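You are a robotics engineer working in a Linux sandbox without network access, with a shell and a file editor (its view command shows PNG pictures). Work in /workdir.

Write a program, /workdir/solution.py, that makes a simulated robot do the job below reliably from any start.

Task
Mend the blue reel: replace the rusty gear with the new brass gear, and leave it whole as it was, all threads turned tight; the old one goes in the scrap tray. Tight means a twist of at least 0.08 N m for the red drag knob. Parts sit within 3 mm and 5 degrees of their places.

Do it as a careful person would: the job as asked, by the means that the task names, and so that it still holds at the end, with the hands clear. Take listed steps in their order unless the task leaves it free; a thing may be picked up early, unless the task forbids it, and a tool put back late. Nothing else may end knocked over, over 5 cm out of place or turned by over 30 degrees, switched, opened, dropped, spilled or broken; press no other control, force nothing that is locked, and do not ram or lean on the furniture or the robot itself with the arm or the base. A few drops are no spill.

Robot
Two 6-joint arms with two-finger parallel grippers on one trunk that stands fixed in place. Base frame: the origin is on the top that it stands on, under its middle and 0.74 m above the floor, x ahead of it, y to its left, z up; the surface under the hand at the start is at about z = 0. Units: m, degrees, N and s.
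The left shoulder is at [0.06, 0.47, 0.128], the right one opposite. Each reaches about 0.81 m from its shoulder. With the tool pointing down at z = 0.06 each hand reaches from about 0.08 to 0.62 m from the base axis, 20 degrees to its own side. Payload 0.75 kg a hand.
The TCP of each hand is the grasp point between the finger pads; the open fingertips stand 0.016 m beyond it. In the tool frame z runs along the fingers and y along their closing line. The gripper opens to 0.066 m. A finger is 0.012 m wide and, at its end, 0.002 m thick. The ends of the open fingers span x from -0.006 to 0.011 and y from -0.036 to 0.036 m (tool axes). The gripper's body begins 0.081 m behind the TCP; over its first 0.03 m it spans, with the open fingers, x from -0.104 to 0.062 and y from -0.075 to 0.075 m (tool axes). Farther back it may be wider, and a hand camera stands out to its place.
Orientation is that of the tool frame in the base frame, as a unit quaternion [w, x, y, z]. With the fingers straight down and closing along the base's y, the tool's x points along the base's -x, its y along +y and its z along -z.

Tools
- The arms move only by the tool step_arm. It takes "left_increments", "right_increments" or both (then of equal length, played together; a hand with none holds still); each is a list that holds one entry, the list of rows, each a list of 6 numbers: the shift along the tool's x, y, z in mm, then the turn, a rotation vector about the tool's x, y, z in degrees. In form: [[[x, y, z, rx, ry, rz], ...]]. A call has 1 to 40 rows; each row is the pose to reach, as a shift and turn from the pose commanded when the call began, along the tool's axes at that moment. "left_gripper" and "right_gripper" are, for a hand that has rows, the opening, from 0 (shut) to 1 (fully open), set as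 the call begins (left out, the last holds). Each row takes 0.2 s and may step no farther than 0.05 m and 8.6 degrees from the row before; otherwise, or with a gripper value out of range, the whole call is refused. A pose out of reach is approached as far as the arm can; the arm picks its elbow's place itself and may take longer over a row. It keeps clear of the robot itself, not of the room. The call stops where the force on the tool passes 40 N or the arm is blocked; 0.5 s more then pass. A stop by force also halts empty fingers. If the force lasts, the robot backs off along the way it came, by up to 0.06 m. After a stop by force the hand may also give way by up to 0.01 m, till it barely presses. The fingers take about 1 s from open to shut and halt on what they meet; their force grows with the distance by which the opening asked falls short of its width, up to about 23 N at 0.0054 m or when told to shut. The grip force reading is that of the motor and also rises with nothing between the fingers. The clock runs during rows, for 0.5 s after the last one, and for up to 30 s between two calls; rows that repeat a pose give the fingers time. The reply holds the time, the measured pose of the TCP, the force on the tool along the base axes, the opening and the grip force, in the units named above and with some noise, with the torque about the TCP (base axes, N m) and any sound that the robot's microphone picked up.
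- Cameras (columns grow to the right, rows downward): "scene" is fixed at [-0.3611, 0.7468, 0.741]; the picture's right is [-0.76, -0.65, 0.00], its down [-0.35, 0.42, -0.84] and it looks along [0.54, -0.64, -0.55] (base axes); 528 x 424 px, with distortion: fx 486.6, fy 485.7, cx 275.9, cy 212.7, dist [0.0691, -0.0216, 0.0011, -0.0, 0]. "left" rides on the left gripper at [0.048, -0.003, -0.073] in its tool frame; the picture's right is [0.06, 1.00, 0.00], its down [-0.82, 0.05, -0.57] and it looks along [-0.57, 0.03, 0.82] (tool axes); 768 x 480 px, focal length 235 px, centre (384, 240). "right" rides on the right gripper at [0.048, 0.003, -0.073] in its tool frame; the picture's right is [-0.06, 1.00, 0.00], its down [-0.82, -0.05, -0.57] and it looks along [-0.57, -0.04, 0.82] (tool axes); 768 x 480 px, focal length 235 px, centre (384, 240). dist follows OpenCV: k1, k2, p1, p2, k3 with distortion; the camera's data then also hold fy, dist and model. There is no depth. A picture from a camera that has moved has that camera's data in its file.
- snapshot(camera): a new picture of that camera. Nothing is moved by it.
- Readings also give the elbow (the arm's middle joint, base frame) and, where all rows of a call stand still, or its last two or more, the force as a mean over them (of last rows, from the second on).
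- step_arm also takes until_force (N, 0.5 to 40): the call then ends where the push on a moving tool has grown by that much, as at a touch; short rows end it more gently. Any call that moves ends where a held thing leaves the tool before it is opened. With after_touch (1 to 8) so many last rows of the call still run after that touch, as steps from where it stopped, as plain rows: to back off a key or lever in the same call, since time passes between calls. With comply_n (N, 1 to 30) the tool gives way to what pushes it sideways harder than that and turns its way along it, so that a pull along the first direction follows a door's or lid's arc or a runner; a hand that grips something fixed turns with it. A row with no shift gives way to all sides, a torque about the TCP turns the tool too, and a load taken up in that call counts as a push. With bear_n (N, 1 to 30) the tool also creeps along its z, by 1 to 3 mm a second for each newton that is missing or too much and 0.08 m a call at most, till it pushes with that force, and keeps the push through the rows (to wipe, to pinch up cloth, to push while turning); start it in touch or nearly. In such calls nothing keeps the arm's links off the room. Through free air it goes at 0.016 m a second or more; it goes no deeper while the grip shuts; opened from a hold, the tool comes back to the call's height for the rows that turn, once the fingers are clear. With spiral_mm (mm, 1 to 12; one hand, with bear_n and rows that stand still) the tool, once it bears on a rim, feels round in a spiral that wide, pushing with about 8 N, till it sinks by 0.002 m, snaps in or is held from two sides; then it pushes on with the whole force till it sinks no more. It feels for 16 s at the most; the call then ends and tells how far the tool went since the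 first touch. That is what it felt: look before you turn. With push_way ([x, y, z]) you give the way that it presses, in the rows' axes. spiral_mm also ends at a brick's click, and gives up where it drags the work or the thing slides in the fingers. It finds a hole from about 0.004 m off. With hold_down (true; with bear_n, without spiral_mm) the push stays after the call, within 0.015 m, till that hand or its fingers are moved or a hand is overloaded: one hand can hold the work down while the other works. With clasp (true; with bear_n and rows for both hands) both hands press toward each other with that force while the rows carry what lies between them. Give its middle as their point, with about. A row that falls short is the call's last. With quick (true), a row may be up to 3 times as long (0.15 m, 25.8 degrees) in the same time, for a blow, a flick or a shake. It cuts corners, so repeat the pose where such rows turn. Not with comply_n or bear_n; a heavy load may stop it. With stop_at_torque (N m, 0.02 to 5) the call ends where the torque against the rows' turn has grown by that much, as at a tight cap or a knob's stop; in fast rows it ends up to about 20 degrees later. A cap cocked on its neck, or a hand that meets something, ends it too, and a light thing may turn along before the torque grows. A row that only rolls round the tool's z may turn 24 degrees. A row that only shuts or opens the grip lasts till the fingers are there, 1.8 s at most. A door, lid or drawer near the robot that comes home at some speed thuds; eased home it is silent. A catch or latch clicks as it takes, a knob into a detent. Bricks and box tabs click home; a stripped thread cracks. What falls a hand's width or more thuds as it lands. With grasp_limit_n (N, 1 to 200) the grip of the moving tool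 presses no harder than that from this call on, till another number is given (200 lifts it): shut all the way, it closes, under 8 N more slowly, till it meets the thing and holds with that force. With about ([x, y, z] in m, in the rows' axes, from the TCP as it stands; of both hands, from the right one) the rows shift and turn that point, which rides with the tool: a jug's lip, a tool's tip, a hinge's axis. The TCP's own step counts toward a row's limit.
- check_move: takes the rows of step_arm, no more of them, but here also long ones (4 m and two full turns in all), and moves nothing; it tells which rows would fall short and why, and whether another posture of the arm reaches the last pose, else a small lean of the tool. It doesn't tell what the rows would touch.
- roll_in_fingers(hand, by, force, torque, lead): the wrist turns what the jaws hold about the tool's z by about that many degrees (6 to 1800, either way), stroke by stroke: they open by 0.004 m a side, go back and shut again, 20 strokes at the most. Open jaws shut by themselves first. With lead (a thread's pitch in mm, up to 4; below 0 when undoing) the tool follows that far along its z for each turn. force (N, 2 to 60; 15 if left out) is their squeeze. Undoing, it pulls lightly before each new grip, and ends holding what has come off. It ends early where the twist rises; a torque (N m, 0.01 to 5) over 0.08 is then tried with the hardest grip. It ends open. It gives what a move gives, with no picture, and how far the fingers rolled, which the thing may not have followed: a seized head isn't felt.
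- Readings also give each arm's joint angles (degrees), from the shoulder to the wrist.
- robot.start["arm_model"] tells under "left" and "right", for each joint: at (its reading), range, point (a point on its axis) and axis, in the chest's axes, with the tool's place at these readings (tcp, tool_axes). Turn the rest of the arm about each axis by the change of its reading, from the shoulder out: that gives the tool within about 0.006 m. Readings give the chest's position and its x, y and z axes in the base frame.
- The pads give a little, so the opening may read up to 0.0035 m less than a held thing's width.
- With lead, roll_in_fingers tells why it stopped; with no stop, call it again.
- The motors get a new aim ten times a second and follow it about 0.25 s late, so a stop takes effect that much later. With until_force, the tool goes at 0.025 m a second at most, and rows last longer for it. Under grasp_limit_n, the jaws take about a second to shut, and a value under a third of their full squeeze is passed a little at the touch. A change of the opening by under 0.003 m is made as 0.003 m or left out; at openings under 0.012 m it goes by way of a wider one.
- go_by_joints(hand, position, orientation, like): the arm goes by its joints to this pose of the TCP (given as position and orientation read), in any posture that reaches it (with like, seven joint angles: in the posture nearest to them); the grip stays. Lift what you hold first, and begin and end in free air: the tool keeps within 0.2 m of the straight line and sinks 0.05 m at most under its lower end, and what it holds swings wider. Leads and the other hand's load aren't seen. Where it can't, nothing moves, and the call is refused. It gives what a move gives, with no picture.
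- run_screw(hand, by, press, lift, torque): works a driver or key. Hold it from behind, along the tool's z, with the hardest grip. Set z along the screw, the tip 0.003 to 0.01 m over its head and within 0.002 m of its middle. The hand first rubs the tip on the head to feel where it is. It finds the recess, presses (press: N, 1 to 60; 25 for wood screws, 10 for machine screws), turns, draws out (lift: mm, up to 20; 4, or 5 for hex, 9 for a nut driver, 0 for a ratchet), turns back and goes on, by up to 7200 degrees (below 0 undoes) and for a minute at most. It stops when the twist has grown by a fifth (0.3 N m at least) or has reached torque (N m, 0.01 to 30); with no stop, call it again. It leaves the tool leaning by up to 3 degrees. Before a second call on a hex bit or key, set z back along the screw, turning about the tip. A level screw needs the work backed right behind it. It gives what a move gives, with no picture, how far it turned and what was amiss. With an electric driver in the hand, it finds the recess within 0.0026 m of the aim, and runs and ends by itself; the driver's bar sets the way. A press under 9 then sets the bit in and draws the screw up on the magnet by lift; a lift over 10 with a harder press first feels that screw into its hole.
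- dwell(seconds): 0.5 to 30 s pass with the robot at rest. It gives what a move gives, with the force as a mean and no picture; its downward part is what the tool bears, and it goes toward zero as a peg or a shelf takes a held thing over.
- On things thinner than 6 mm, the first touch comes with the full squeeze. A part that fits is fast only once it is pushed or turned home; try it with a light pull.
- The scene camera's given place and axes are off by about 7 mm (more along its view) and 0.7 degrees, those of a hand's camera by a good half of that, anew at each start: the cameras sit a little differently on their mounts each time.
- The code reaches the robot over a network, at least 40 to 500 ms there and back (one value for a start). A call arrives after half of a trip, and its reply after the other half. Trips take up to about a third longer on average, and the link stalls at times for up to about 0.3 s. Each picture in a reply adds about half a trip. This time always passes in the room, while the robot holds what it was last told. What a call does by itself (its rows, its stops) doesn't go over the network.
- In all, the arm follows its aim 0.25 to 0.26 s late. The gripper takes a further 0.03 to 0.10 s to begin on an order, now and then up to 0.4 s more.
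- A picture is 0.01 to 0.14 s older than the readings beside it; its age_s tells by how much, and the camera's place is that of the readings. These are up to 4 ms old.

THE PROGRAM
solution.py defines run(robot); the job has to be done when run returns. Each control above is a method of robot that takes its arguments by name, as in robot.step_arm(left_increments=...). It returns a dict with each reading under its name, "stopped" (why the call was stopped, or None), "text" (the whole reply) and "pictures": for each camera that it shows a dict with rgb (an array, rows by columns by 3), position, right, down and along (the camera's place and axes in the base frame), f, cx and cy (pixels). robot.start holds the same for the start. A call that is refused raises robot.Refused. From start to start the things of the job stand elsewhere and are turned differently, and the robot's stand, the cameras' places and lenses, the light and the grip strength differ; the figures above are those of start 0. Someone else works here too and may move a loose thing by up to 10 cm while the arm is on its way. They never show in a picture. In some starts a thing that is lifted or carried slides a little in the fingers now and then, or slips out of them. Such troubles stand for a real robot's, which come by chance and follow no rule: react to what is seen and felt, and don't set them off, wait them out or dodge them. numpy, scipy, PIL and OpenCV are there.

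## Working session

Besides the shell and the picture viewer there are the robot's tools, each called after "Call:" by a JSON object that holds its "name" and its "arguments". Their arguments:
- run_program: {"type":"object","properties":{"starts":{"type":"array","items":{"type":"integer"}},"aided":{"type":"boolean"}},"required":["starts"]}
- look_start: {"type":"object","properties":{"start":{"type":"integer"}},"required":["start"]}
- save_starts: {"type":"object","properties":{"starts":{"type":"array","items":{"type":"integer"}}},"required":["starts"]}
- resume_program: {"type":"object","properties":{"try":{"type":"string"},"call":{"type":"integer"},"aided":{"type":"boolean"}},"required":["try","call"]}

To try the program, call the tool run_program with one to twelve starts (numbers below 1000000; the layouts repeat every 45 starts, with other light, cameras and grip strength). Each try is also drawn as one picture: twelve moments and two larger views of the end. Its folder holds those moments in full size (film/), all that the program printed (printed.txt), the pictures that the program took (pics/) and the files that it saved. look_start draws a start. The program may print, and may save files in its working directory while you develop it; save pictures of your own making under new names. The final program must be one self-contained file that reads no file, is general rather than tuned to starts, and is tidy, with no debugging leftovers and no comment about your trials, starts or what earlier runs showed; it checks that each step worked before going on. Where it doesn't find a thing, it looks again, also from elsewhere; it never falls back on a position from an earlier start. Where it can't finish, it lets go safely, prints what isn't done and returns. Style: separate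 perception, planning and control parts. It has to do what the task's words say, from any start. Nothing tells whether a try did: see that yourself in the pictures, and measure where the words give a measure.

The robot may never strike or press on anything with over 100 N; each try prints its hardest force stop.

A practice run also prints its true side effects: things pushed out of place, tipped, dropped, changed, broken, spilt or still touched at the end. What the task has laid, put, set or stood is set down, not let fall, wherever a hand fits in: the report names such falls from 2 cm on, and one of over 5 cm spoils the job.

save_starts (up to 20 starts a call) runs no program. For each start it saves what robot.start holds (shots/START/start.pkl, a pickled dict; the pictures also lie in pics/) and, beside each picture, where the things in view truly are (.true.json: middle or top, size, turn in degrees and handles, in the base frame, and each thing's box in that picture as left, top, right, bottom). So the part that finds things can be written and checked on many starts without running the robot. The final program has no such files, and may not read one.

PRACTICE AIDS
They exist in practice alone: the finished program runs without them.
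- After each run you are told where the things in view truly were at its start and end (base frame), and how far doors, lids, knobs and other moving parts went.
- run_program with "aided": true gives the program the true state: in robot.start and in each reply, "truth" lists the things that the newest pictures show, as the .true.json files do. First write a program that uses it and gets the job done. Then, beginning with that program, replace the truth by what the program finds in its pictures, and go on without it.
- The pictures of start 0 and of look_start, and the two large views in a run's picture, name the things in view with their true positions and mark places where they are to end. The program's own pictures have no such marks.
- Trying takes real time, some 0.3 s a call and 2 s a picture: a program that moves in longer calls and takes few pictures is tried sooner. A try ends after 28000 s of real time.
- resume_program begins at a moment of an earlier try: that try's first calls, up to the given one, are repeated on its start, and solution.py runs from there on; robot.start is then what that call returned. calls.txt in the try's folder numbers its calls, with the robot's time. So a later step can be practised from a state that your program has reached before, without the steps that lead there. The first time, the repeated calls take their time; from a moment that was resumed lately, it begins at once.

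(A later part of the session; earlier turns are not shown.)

View /workdir/tmp/sc0.png

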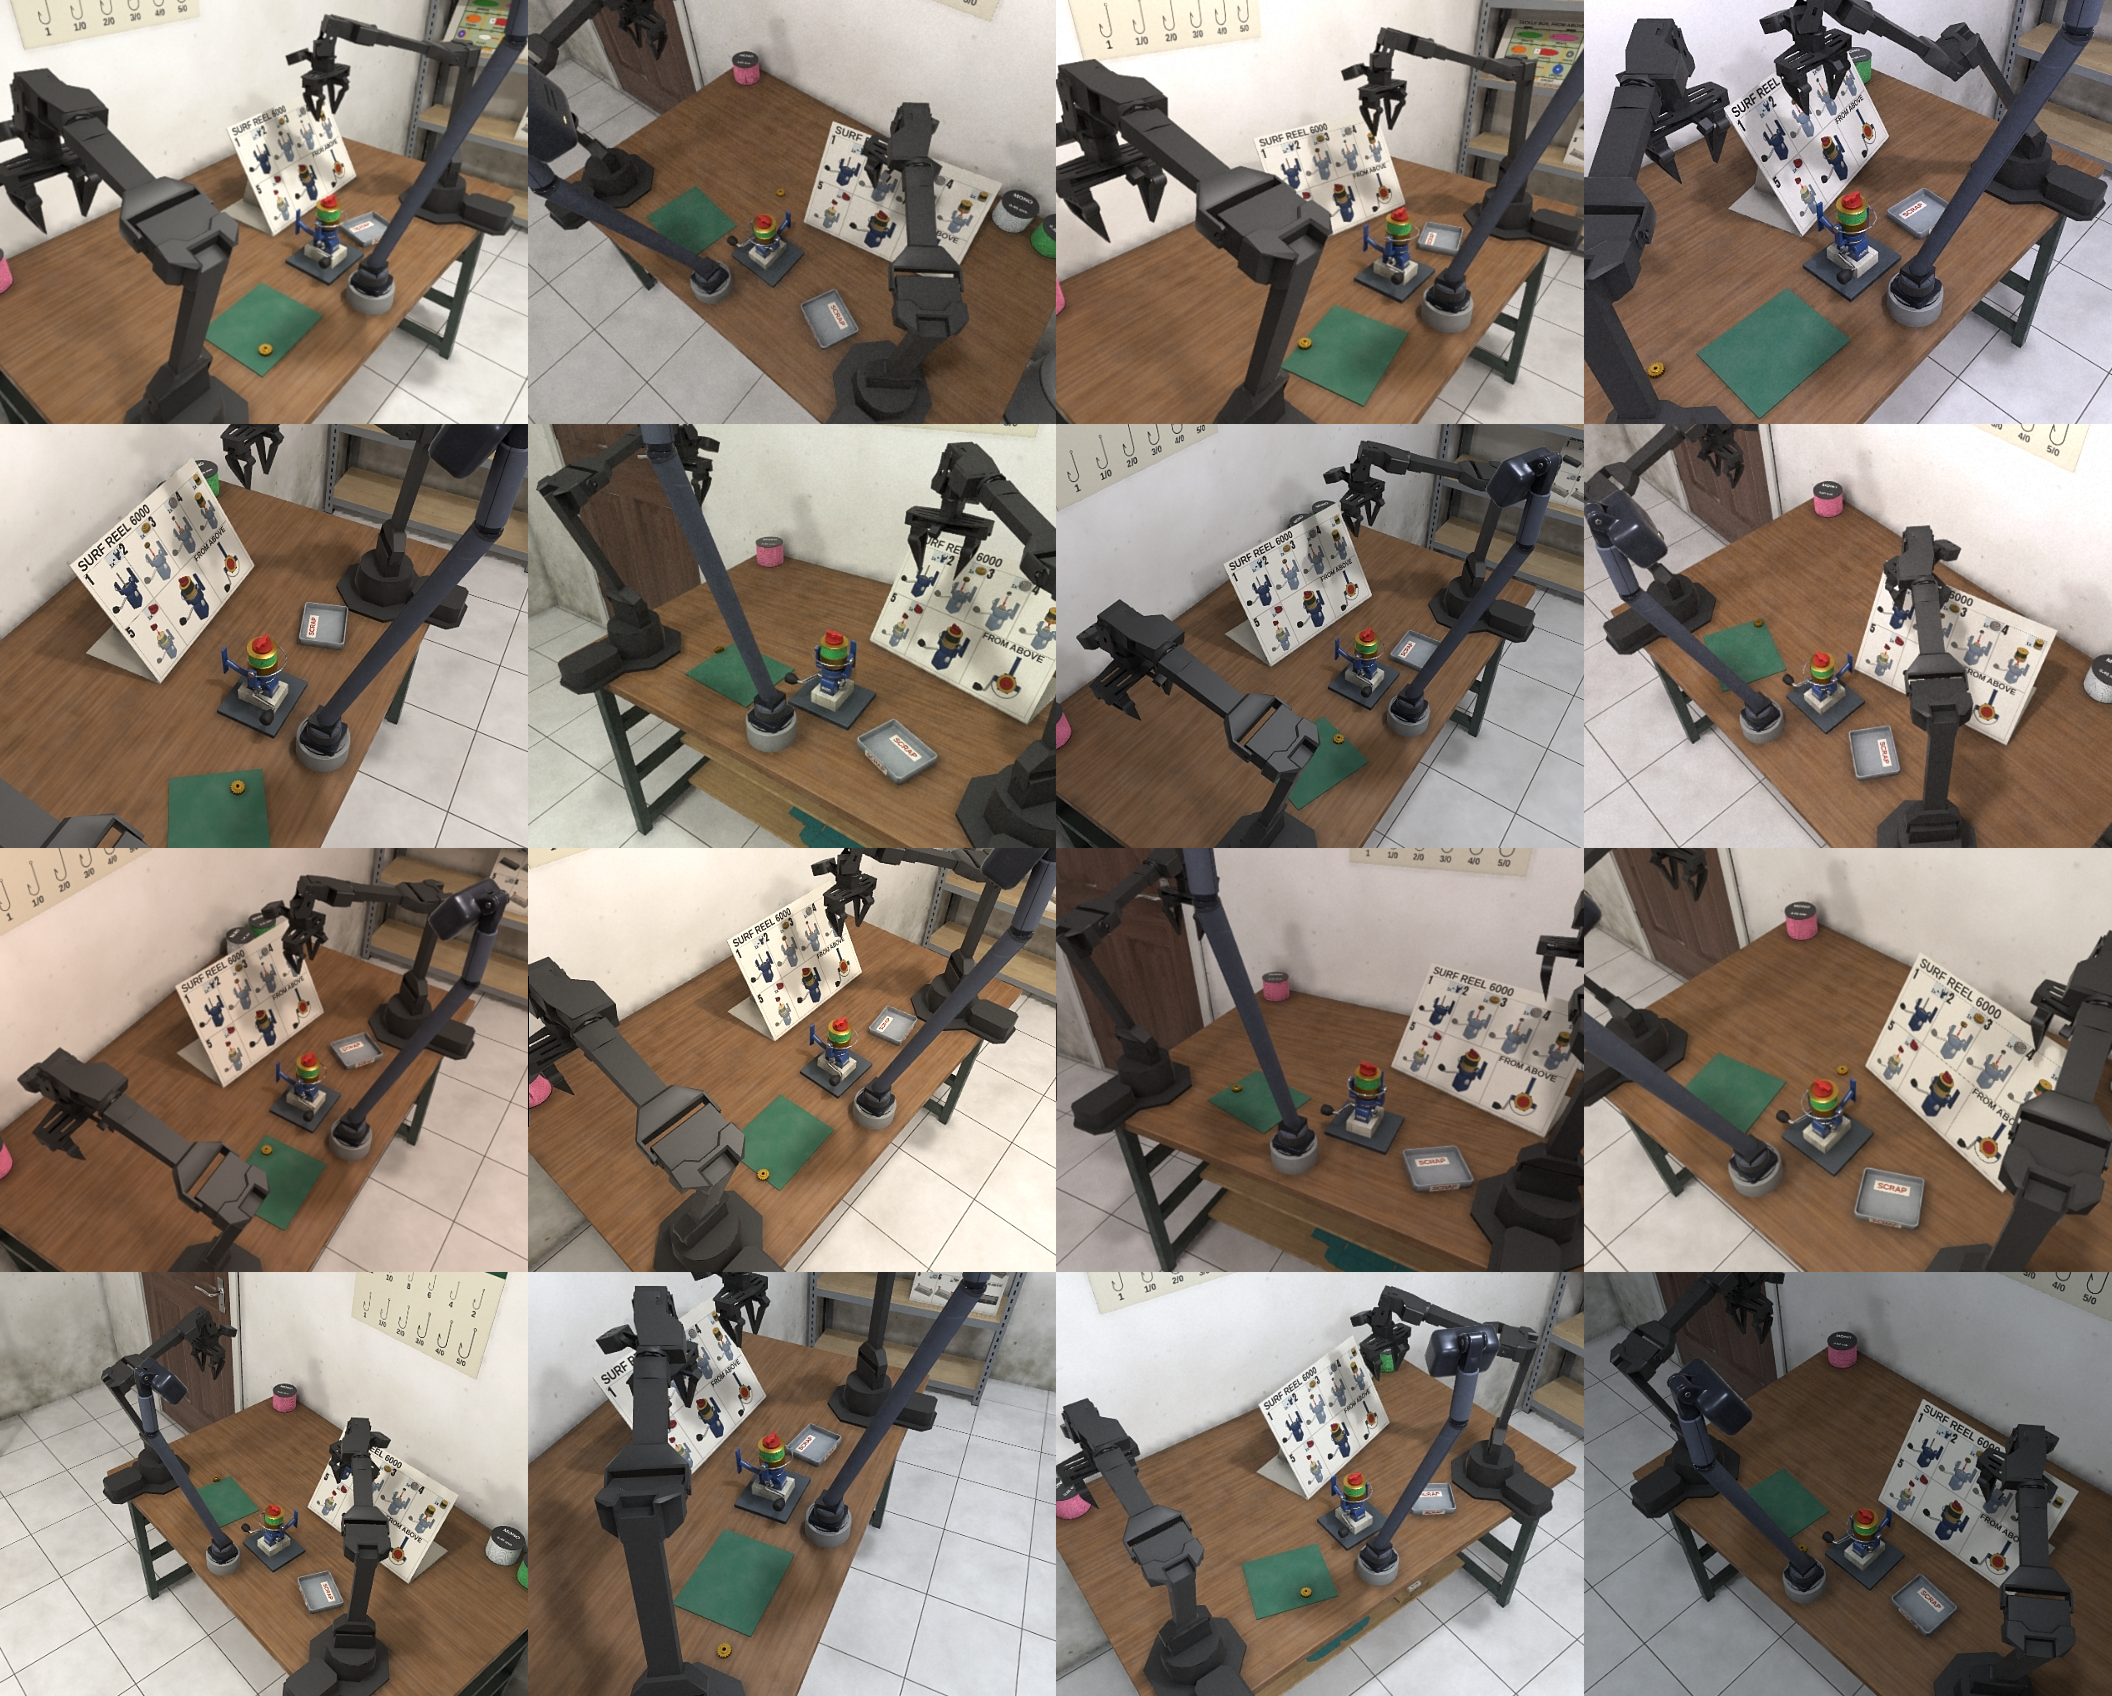

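```bash
cd /workdir; cat > lib0.py <<'E'
import numpy as np, cv2, pickle, time
from scipy.spatial.transform import Rotation as Rot
def q2R(q): return Rot.from_quat([q[1],q[2],q[3],q[0]]).as_matrix()
def R2q(R):
    x,y,z,w=Rot.from_matrix(R).as_quat(); return [w,x,y,z]
DOWN=np.diag([-1.,1,-1])
def Rz(d): return Rot.from_euler('z',d,degrees=True).as_matrix()
def Ry(d): return Rot.from_euler('y',d,degrees=True).as_matrix()
def Rx(d): return Rot.from_euler('x',d,degrees=True).as_matrix()
np.set_printoptions(precision=4,suppress=True,linewidth=200)
class Arm:
    def __init__(s,robot,side):
        s.r=robot; s.side=side; s.last=robot.start
        s.p=np.array(robot.start[side+'_position']); s.R=q2R(robot.start[side+'_orientation'])
    def meas(s):
        return np.array(s.last[s.side+'_position']), q2R(s.last[s.side+'_orientation'])
    def goto(s,p,R=None,grip=None,step=0.03,rstep=7,hold=0,**kw):
        R=s.R if R is None else R
        d=s.R.T@(np.array(p)-s.p); rv=Rot.from_matrix(s.R.T@R).as_rotvec(degrees=True)
        n=int(max(1,np.ceil(np.linalg.norm(d)/step),np.ceil(np.linalg.norm(rv)/rstep)))
        rows=[list(d*1000*(i+1)/n)+list(rv*(i+1)/n) for i in range(n)]
        rows+= [rows[-1]]*hold
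        a={s.side+'_increments':[[[float(v) for v in r] for r in rows]]}
        if grip is not None: a[s.side+'_gripper']=grip
        a.update(kw)
        s.last=s.r.step_arm(**a)
        s.p=np.array(p,float); s.R=R
        mp,mR=s.meas()
        print(s.side,'cmd',s.p,'err',(mp-s.p)*1000,'rerr',Rot.from_matrix(mR@R.T).as_rotvec(degrees=True),'F',s.last[s.side+'_force'],'gap',s.last[s.side+'_finger_gap'],'J',s.last[s.side+'_joint angles'],s.last['stopped'],list(s.last.get('pictures',{})))
        return s.last
E
cat > solution.py <<'E'
exec(open('/workdir/lib0.py').read())
def run(robot):
    print([a for a in dir(robot) if not a.startswith('_')])
    print(robot.start.get('truth'))
    A=Arm(robot,'right')
    r=A.goto([0.25,-0.24,0.27],Ry(-20)@DOWN)
    print(r['text']); print(r.keys())
    r=robot.snapshot(camera='right'); print(r['text']); print(r.keys()); print(r.get('truth'))
    A.goto([0.27,-0.16,0.22],Ry(-25)@DOWN); robot.snapshot(camera='right')
    A.goto([0.27,-0.32,0.22],Ry(-25)@DOWN); robot.snapshot(camera='right')
    A.goto([0.22,-0.15,0.28],Rz(60)@DOWN); robot.snapshot(camera='right')
    A.goto([0.155,-0.05,0.25],Rz(77)@DOWN); r=robot.snapshot(camera='right'); print(r.get('truth'))
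    A.goto([0.155,-0.05,0.21],Rz(77)@DOWN); r=robot.snapshot(camera='right'); print(r.get('truth'))
    r=robot.snapshot(camera='scene')
E
```

```text
(no output)
```

Call:
{"name": "run_program", "arguments": {"starts": [0], "aided": true}}

```text
start 0: the program ran to its end; ended at 14 s after 13 calls; force stops 0; side effects: none; picture: runs/005_start0/film.png
truly, at the start (base frame, m): brass gear middle [0.072, 0.263, 0.01], turned 79.0 degrees; gold spool middle [0.155, -0.05, 0.133], turned -90.0 degrees; red drag knob middle [0.155, -0.05, 0.169], turned -90.0 degrees; surf scrap top [0.137, -0.219, 0.004], turned -108.0 degrees; leaflet middle [0.417, -0.247, 0.133], turned -88.0 degrees; blue reel middle [0.169, -0.029, 0.091], turned -90.0 degrees; scrap tray middle [0.137, -0.219, 0.011], turned -108.0 degrees; reel cradle middle [0.155, -0.05, 0.02], turned -90.0 degrees
truly, at the end (base frame, m): brass gear middle [0.072, 0.263, 0.01], turned 79.0 degrees; gold spool middle [0.155, -0.05, 0.133], turned -90.0 degrees; red drag knob middle [0.155, -0.05, 0.169], turned -90.0 degrees; surf scrap top [0.137, -0.219, 0.004], turned -108.0 degrees; blue reel middle [0.169, -0.029, 0.091], turned -90.0 degrees; reel cradle middle [0.155, -0.05, 0.02], turned -90.0 degrees; scrap tray middle [0.137, -0.219, 0.011], turned -108.0 degrees; service mat middle [0.126, 0.213, 0.002], turned -88.0 degrees; leaflet middle [0.417, -0.247, 0.133], turned -88.0 degrees
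: 0, 'foot_top_z': [0.004, 0.015]}, {'name': 'gold spool', 'centre': [0.155, -0.05, 0.133], 'size': [0.057, 0.057, 0.052], 'yaw': -90.0, 'tilt': 0, 'foot_top_z': [0.107, 0.159]}, {'name': 'red drag knob', 'centre': [0.155, -0.05, 0.169], 'size': [0.038, 0.038, 0.019], 'yaw': -90.0, 'tilt': 0, 'foot_top_z': [0.159, 0.178]}, {'name': 'surf scrap', 'top': [0.137, -0.219, 0.004], 'size': [0.114, 0.094], 'yaw': -108.0}, {'name': 'blue reel', 'centre': [0.169, -0.029, 0.091], 'size': [0.133, 0.151, 0.158], 'yaw': -90.0, 'tilt': 0, 'foot_top_z': [0.012, 0.17]}, {'name': 'reel cradle', 'centre': [0.155, -0.05, 0.02], 'size': [0.15, 0.13, 0.04], 'yaw': -90.0, 'tilt': 0, 'foot_top_z': [0.0, 0.04]}, {'name': 'scrap tray', 'centre': [0.137, -0.219, 0.011], 'size': [0.12, 0.1, 0.022], 'yaw': -108.0, 'tilt': 0, 'foot_top_z': [0.0, 0.022]}, {'name': 'service mat', 'centre': [0.126, 0.213, 0.002], 'size': [0.2, 0.17, 0.004], 'yaw': -88.0, 'tilt': 0, 'foot_top_z': [0.0, 0.004]}, {'name': 'leaflet', 'centre': [0.417, -0.247, 0.133], 'size': [0.42, 0.193, 0.265], 'yaw': -88.0, 'tilt': 0, 'foot_top_z': [0.0, 0.265]}]
right cmd [ 0.155 -0.05   0.21 ] err [ 1.1  1.1 -0.6] rerr [-0.52   -0.2671 -0.325 ] F [1.3, 9.0, 5.8] gap 0.066 J [77.4, 14.7, 0.0, 74.1, -0.4, 91.7, 0.6] None []
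[{'name': 'brass gear', 'centre': [0.072, 0.263, 0.01], 'size': [0.024, 0.024, 0.011], 'yaw': 79.0, 'tilt': 0, 'foot_top_z': [0.004, 0.015]}, {'name': 'gold spool', 'centre': [0.155, -0.05, 0.133], 'size': [0.057, 0.057, 0.052], 'yaw': -90.0, 'tilt': 0, 'foot_top_z': [0.107, 0.159]}, {'name': 'red drag knob', 'centre': [0.155, -0.05, 0.169], 'size': [0.038, 0.038, 0.019], 'yaw': -90.0, 'tilt': 0, 'foot_top_z': [0.159, 0.178]}, {'name': 'surf scrap', 'top': [0.137, -0.219, 0.004], 'size': [0.114, 0.094], 'yaw': -108.0}, {'name': 'blue reel', 'centre': [0.169, -0.029, 0.091], 'size': [0.133, 0.151, 0.158], 'yaw': -90.0, 'tilt': 0, 'foot_top_z': [0.012, 0.17]}, {'name': 'reel cradle', 'centre': [0.155, -0.05, 0.02], 'size': [0.15, 0.13, 0.04], 'yaw': -90.0, 'tilt': 0, 'foot_top_z': [0.0, 0.04]}, {'name': 'scrap tray', 'centre': [0.137, -0.219, 0.011], 'size': [0.12, 0.1, 0.022], 'yaw': -108.0, 'tilt': 0, 'foot_top_z': [0.0, 0.022]}, {'name': 'service mat', 'centre': [0.126, 0.213, 0.002], 'size': [0.2, 0.17, 0.004], 'yaw': -88.0, 'tilt': 0, 'foot_top_z': [0.0, 0.004]}, {'name': 'leaflet', 'centre': [0.417, -0.247, 0.133], 'size': [0.42, 0.193, 0.265], 'yaw': -88.0, 'tilt': 0, 'foot_top_z': [0.0, 0.265]}]
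```

```bash
cd /workdir; ls -R runs/005_start0; cut -c1-330 runs/005_start0/printed.txt; cat runs/005_start0/calls.txt
```

```text
runs/005_start0:
calls.txt
film
film.png
pics
printed.txt
solution.py

runs/005_start0/film:
00_0s.png
01_0s.png
02_6s.png
03_6s.png
04_6s.png
05_11s.png
06_11s.png
07_13s.png
08_13s.png
09_13s.png
10_14s.png
11_14s.png

runs/005_start0/pics:
000_left.json
000_left.png
000_right.json
000_right.png
000_scene.json
000_scene.png
002_right.json
002_right.png
004_right.json
004_right.png
007_right.json
007_right.png
009_right.json
009_right.png
012_right.json
012_right.png
014_right.json
014_right.png
015_scene.json
015_scene.png
['Refused', 'start']
[{'name': 'brass gear', 'centre': [0.072, 0.263, 0.01], 'size': [0.024, 0.024, 0.011], 'yaw': 79.0, 'tilt': 0, 'foot_top_z': [0.004, 0.015]}, {'name': 'gold spool', 'centre': [0.155, -0.05, 0.133], 'size': [0.057, 0.057, 0.052], 'yaw': -90.0, 'tilt': 0, 'foot_top_z': [0.107, 0.159]}, {'name': 'red drag knob', 'centre': [0.155, -
right cmd [ 0.25 -0.24  0.27] err [ 0.5  2.4 -3.3] rerr [-0.6771  0.7739 -0.1194] F [6.6, 10.1, 6.2] gap 0.066 J [62.0, -17.4, 0.0, 103.0, -17.2, 86.0, 61.9] None []
clock: 1.3
left_position: [0.3006, 0.4696, 0.3255]
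left_orientation: [-0.004, 0.0, 1.0, 0.0]
left_force: [-0.7, -1.6, -0.6]
left_ft_torque: [0.04, 0.05, 0.04]
left_finger_gap: 0.066
left_finger_force: 0.0
left_joint angles: [0.1, -19.2, 0.0, 90.9, 0.0, 108.9, 0.1]
left_elbow: [0.0179, 0.4699, 0.431]
right_position: [0.2505, -0.2376, 0.2667]
right_orientation: [0.167, 0.0, 0.986, -0.006]
right_force: [6.6, 10.1, 6.2]
right_ft_torque: [-0.25, 0.3, -0.07]
right_finger_gap: 0.066
right_finger_force: 0.1
right_joint angles: [62.0, -17.4, 0.0, 103.0, -17.2, 86.0, 61.9]
right_elbow: [0.044, -0.499, 0.432]
right joints allow a turn about the tool's z of: [110.0, -230.0]
chest position: [0.0001, -0.0002, 0.1281]
chest axes: [[1.0, 0.0, 0.0], [0.0, 1.0, 0.0], [0.0, 0.0, 1.0]]
dict_keys(['stopped', 'text', 'clock', 'left_position', 'left_orientation', 'left_force', 'left_ft_torque', 'left_finger_gap', 'left_finger_force', 'left_joint angles', 'left_elbow', 'right_position', 'right_orientation', 'right_force', 'right_ft_torque', 'right_finger_gap', 'right_finger_force', 'right_joint angles', 'right_elb
taken
dict_keys(['stopped', 'text', 'taken', 'truth', 'pictures'])
[{'name': 'brass gear', 'centre': [0.072, 0.263, 0.01], 'size': [0.024, 0.024, 0.011], 'yaw': 79.0, 'tilt': 0, 'foot_top_z': [0.004, 0.015]}, {'name': 'gold spool', 'centre': [0.155, -0.05, 0.133], 'size': [0.057, 0.057, 0.052], 'yaw': -90.0, 'tilt': 0, 'foot_top_z': [0.107, 0.159]}, {'name': 'red drag knob', 'centre': [0.155, -
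right cmd [ 0.27 -0.16  0.22] err [-1.9 -5.2  1.8] rerr [-0.1246 -0.07   -0.4972] F [-5.1, -11.3, -3.2] gap 0.066 J [68.0, -5.4, 0.0, 101.1, -24.0, 75.9, 72.6] None []
right cmd [ 0.27 -0.32  0.22] err [ 0.   2.  -1.6] rerr [-0.5841  0.2903 -0.0121] F [5.4, 9.1, 6.0] gap 0.066 J [50.6, -30.4, 0.0, 123.7, -20.2, 72.0, 54.3] None []
right cmd [ 0.22 -0.15  0.28] err [ 0.2 -3.1  1.2] rerr [ 0.088  -0.6107 -0.6666] F [-6.2, -11.2, -9.0] gap 0.066 J [63.5, -0.2, 0.0, 80.1, -0.6, 99.8, 4.0] None []
right cmd [ 0.155 -0.05   0.25 ] err [ 0.6 -3.   0.9] rerr [ 0.0346 -0.4118 -0.6469] F [-2.6, -15.9, -7.8] gap 0.066 J [77.3, 14.2, 0.0, 66.9, -0.4, 98.9, 0.8] None []
[{'name': 'brass gear', 'centre': [0.072, 0.263, 0.01], 'size': [0.024, 0.024, 0.011], 'yaw': 79.0, 'tilt': 0, 'foot_top_z': [0.004, 0.015]}, {'name': 'gold spool', 'centre': [0.155, -0.05, 0.133], 'size': [0.057, 0.057, 0.052], 'yaw': -90.0, 'tilt': 0, 'foot_top_z': [0.107, 0.159]}, {'name': 'red drag knob', 'centre': [0.155, -
right cmd [ 0.155 -0.05   0.21 ] err [ 1.1  1.1 -0.6] rerr [-0.52   -0.2671 -0.325 ] F [1.3, 9.0, 5.8] gap 0.066 J [77.4, 14.7, 0.0, 74.1, -0.4, 91.7, 0.6] None []
[{'name': 'brass gear', 'centre': [0.072, 0.263, 0.01], 'size': [0.024, 0.024, 0.011], 'yaw': 79.0, 'tilt': 0, 'foot_top_z': [0.004, 0.015]}, {'name': 'gold spool', 'centre': [0.155, -0.05, 0.133], 'size': [0.057, 0.057, 0.052], 'yaw': -90.0, 'tilt': 0, 'foot_top_z': [0.107, 0.159]}, {'name': 'red drag knob', 'centre': [0.155, -
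1 1.3 s step_arm
2 1.5 s snapshot
3 3.3 s step_arm
4 3.6 s snapshot
5 5.7 s step_arm
6 5.9 s snapshot
7 8.9 s step_arm
8 9.2 s snapshot
9 11.1 s step_arm
10 11.3 s snapshot
11 12.6 s step_arm
12 12.8 s snapshot
13 13.2 s snapshot
```

```bash
cd /workdir; python3 -c "
from PIL import Image
W=Image.new('RGB',(1536,1440))
for i,n in enumerate(['002','004','007','009','012','014']):
    W.paste(Image.open(f'runs/005_start0/pics/{n}_right.png').rotate(180),((i%2)*768,(i//2)*480))
W.save('tmp/a.png')
"
```

```text
(no output)
```

View /workdir/tmp/a.png

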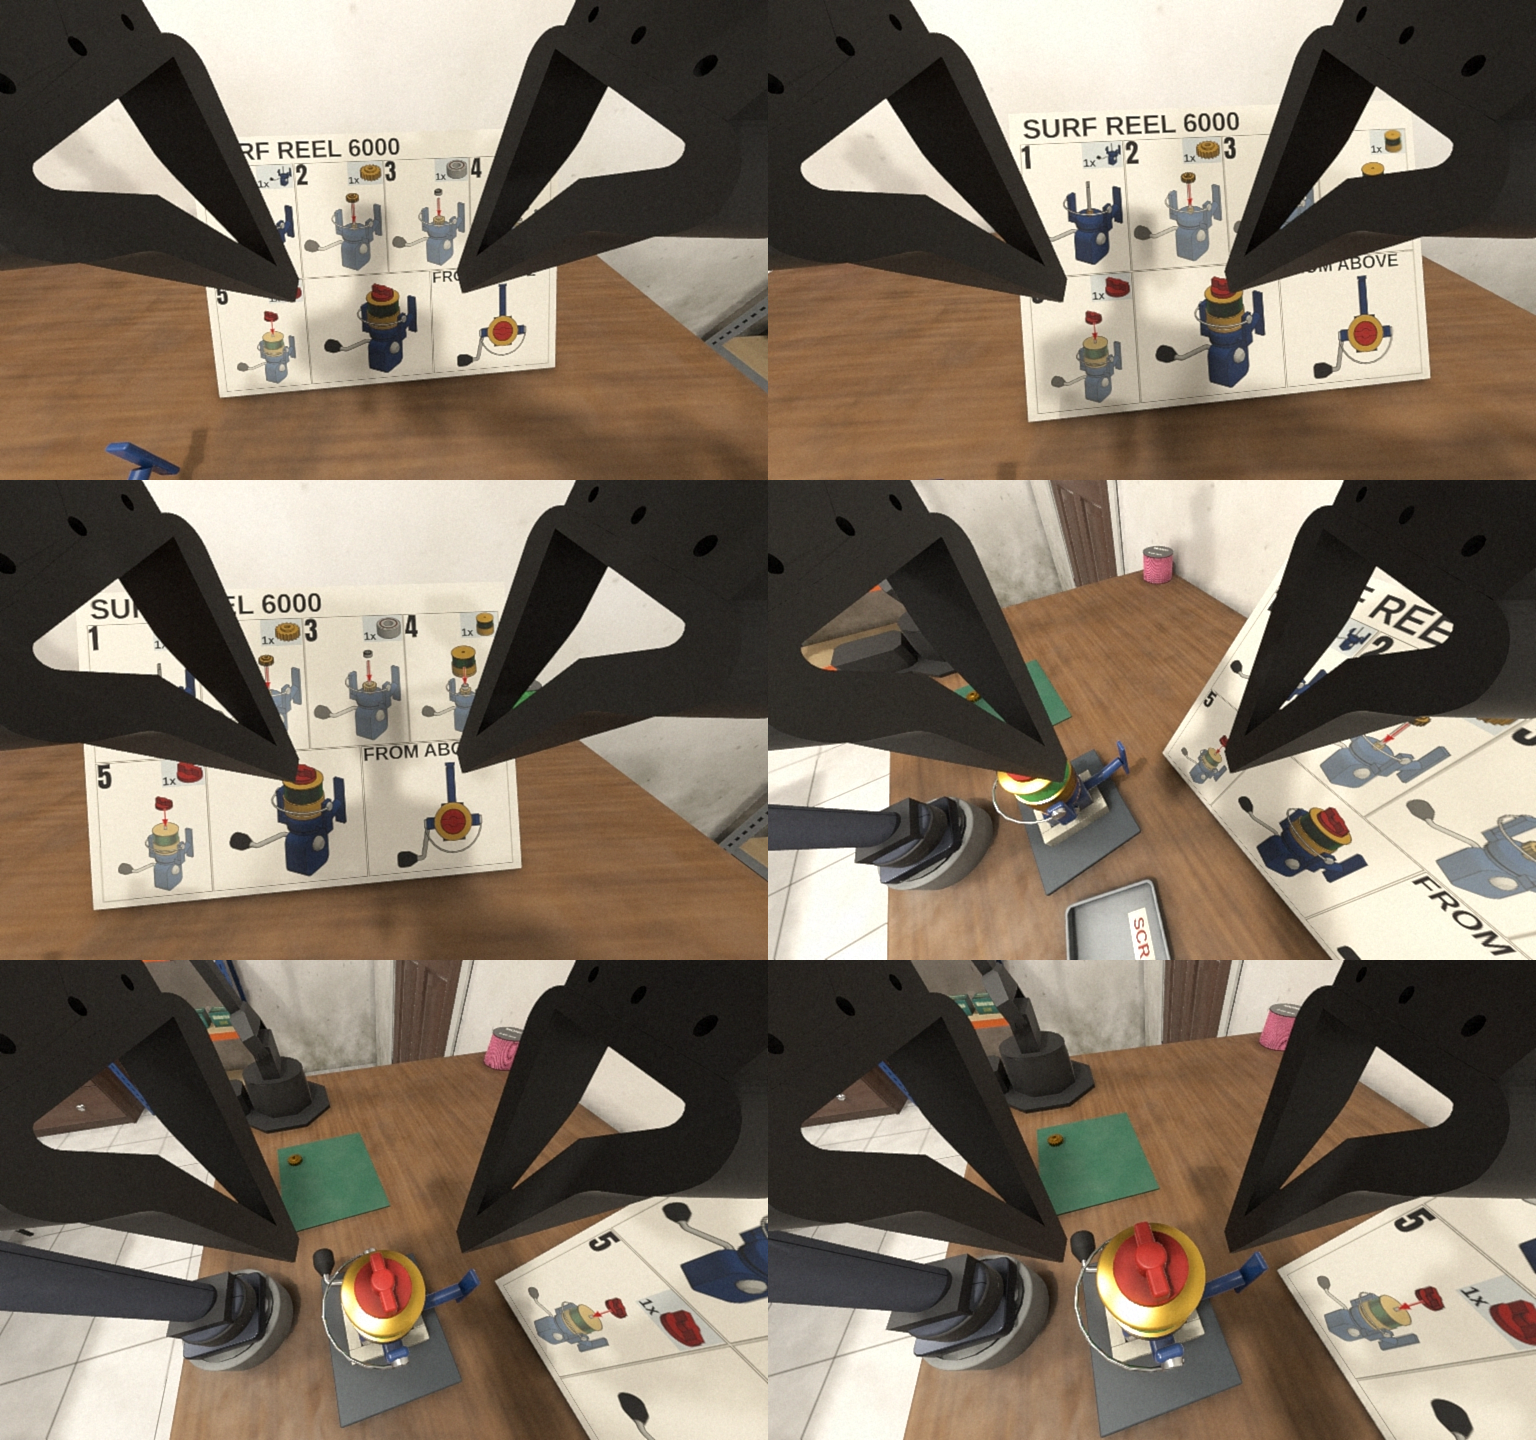

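```bash
cd /workdir; python3 -c "
from PIL import Image
W=Image.new('RGB',(1600,1300))
a=Image.open('runs/005_start0/pics/014_right.png').rotate(180).crop((280,230,520,440)).resize((800,700),Image.LANCZOS)
b=Image.open('runs/005_start0/pics/007_right.png').rotate(180).crop((250,125,510,280)).resize((1040,620),Image.LANCZOS)
c=Image.open('runs/005_start0/pics/004_right.png').rotate(180).crop((250,135,470,275)).resize((800,510),Image.LANCZOS)
d=Image.open('runs/005_start0/pics/009_right.png').rotate(180).crop((210,250,380,420)).resize((560,560),Image.LANCZOS)
W.paste(a,(0,0));W.paste(c,(800,0));W.paste(b,(0,700));W.paste(d,(1040,700))
W.save('tmp/a.png')
"
```

```text
(no output)
```

View /workdir/tmp/a.png

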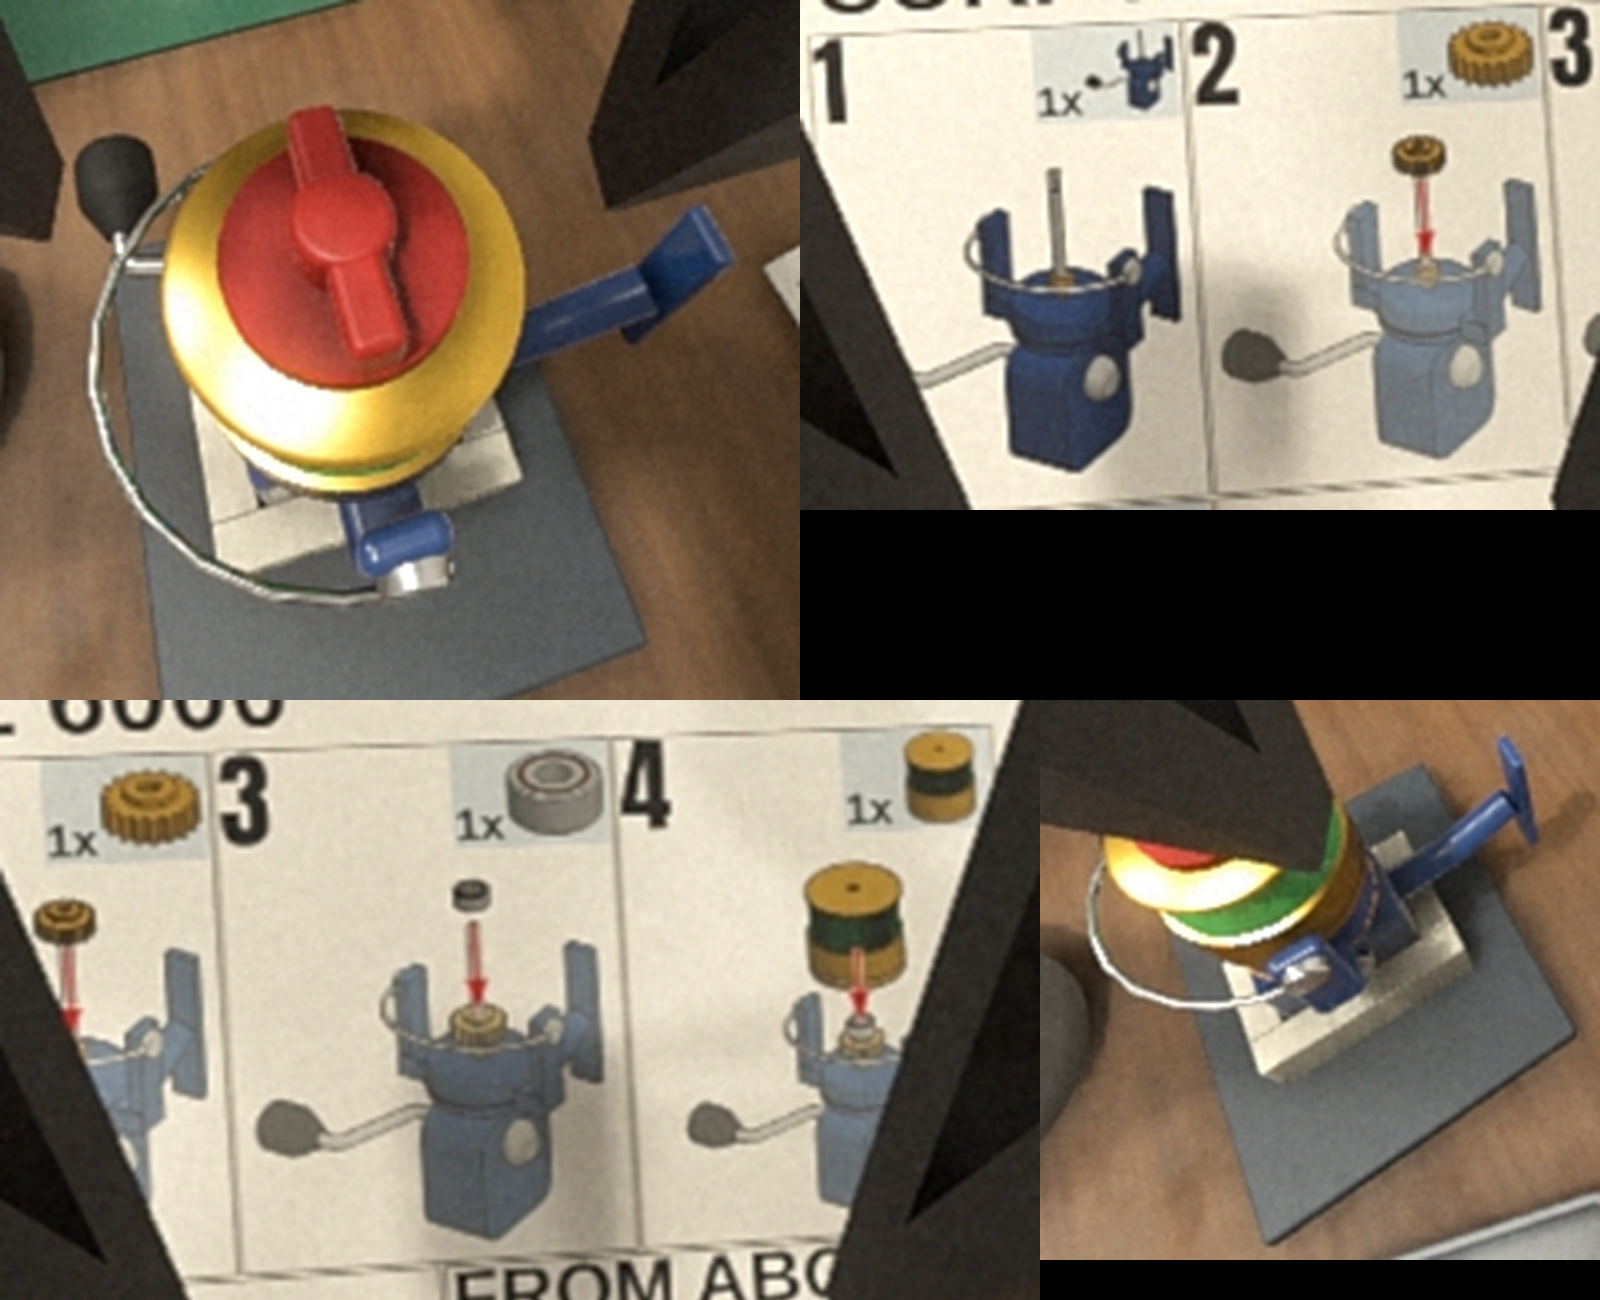

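View /workdir/runs/005_start0/film.png

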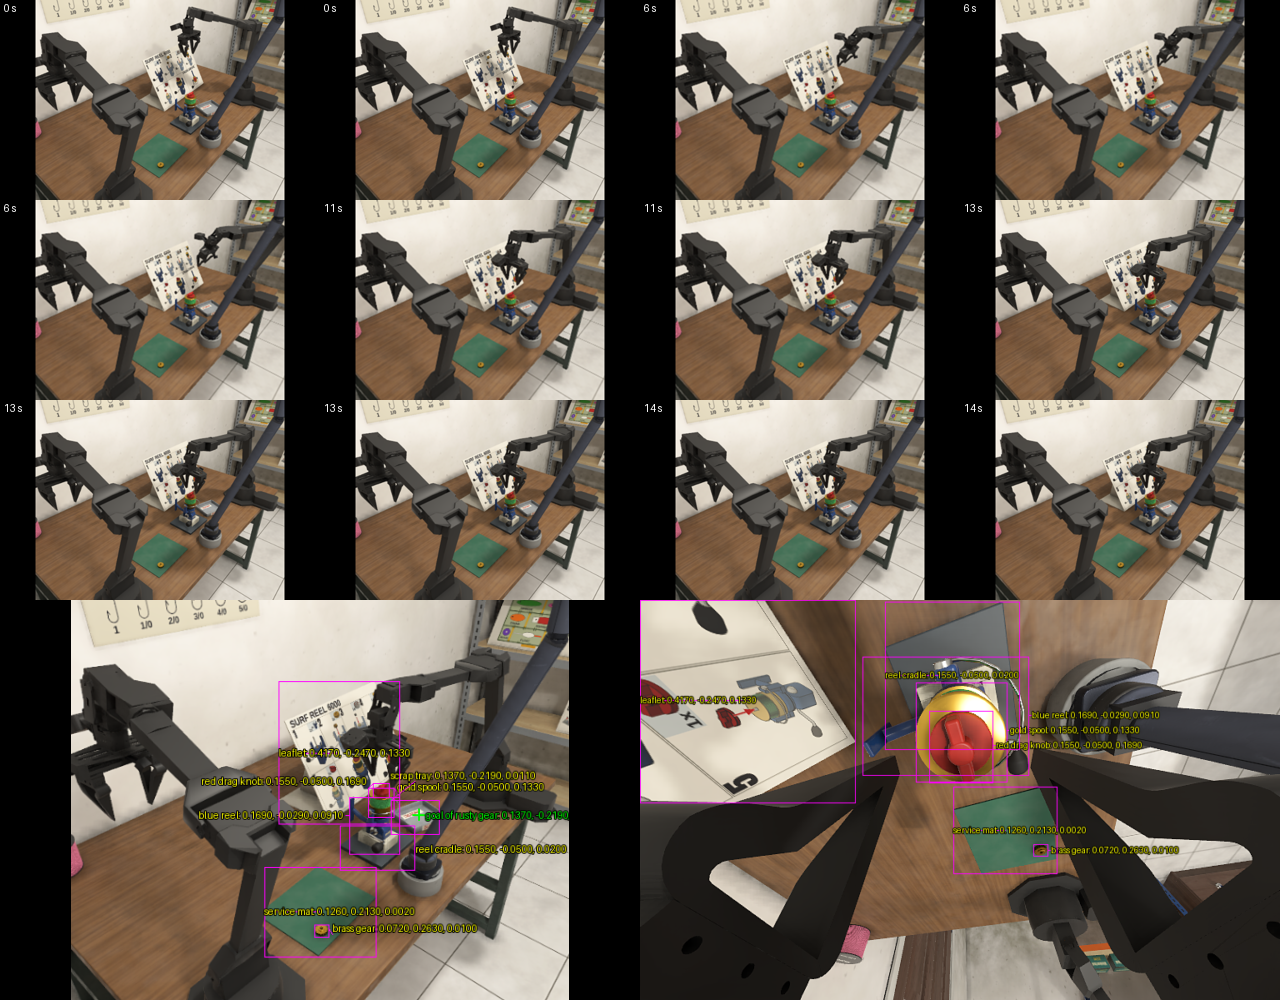

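```bash
cd /workdir; cat >> lib0.py <<'E'
LOG=[]
def snap(A,cam=None,tag=''):
    cam=cam or A.side
    r=A.r.snapshot(camera=cam); p=r['pictures'][cam]
    LOG.append(dict(tag=tag,cam=cam,pic=p,read={k:v for k,v in A.last.items() if k not in('pictures','text')},cmd=(A.p.copy(),A.R.copy()),truth=r.get('truth')))
    return p
def savelog(robot):
    pickle.dump(dict(log=LOG,start=robot.start),open('log.pkl','wb'))
E
cat > solution.py <<'E'
exec(open('/workdir/lib0.py').read())
def run(robot):
    A=Arm(robot,'right')
    rng=np.random.default_rng(1)
    def v(x,y,z,dyaw=0,pitch=0,roll=0):
        az=np.degrees(np.arctan2(y+0.47,x-0.06))
        A.goto([x,y,z],Rz(az+dyaw)@Ry(pitch)@Rx(roll)@DOWN,hold=1); snap(A)
    v(.22,-.2,.28); v(.2,-.1,.28); v(.155,-.05,.25); v(.155,-.05,.21); v(.155,-.05,.23); v(.155,-.05,.21)
    v(.165,-.05,.21); v(.155,-.05,.21); v(.155,-.04,.21); v(.155,-.05,.21)
    v(.155,-.05,.21,20); v(.155,-.05,.21,-20); v(.155,-.05,.21,-50); v(.155,-.05,.21,-80); v(.155,-.05,.21,0)
    v(.155,-.05,.21,0,10); v(.155,-.05,.21,0,-15); v(.155,-.05,.21,0,0,10); v(.155,-.05,.21,0,0,-10)
    v(.2,-.08,.22); v(.12,-.1,.22); v(.2,0.0,.2); v(.25,0.0,.15); v(.26,-.05,.12,10); v(.25,-.14,.10,10); v(.24,-.2,.06,20); v(.24,-.2,.15,-20)
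    v(.14,-.2,.15); v(.14,-.2,.08); v(.14,-.25,.2); v(.05,-.2,.15); v(.2,-.3,.15); v(.22,-.35,.08,30); v(.2,-.3,.25,-30); v(.2,-.2,.22,0,-20); v(.16,-.15,.2,0,-10)
    savelog(robot)
E
```

```text
(no output)
```

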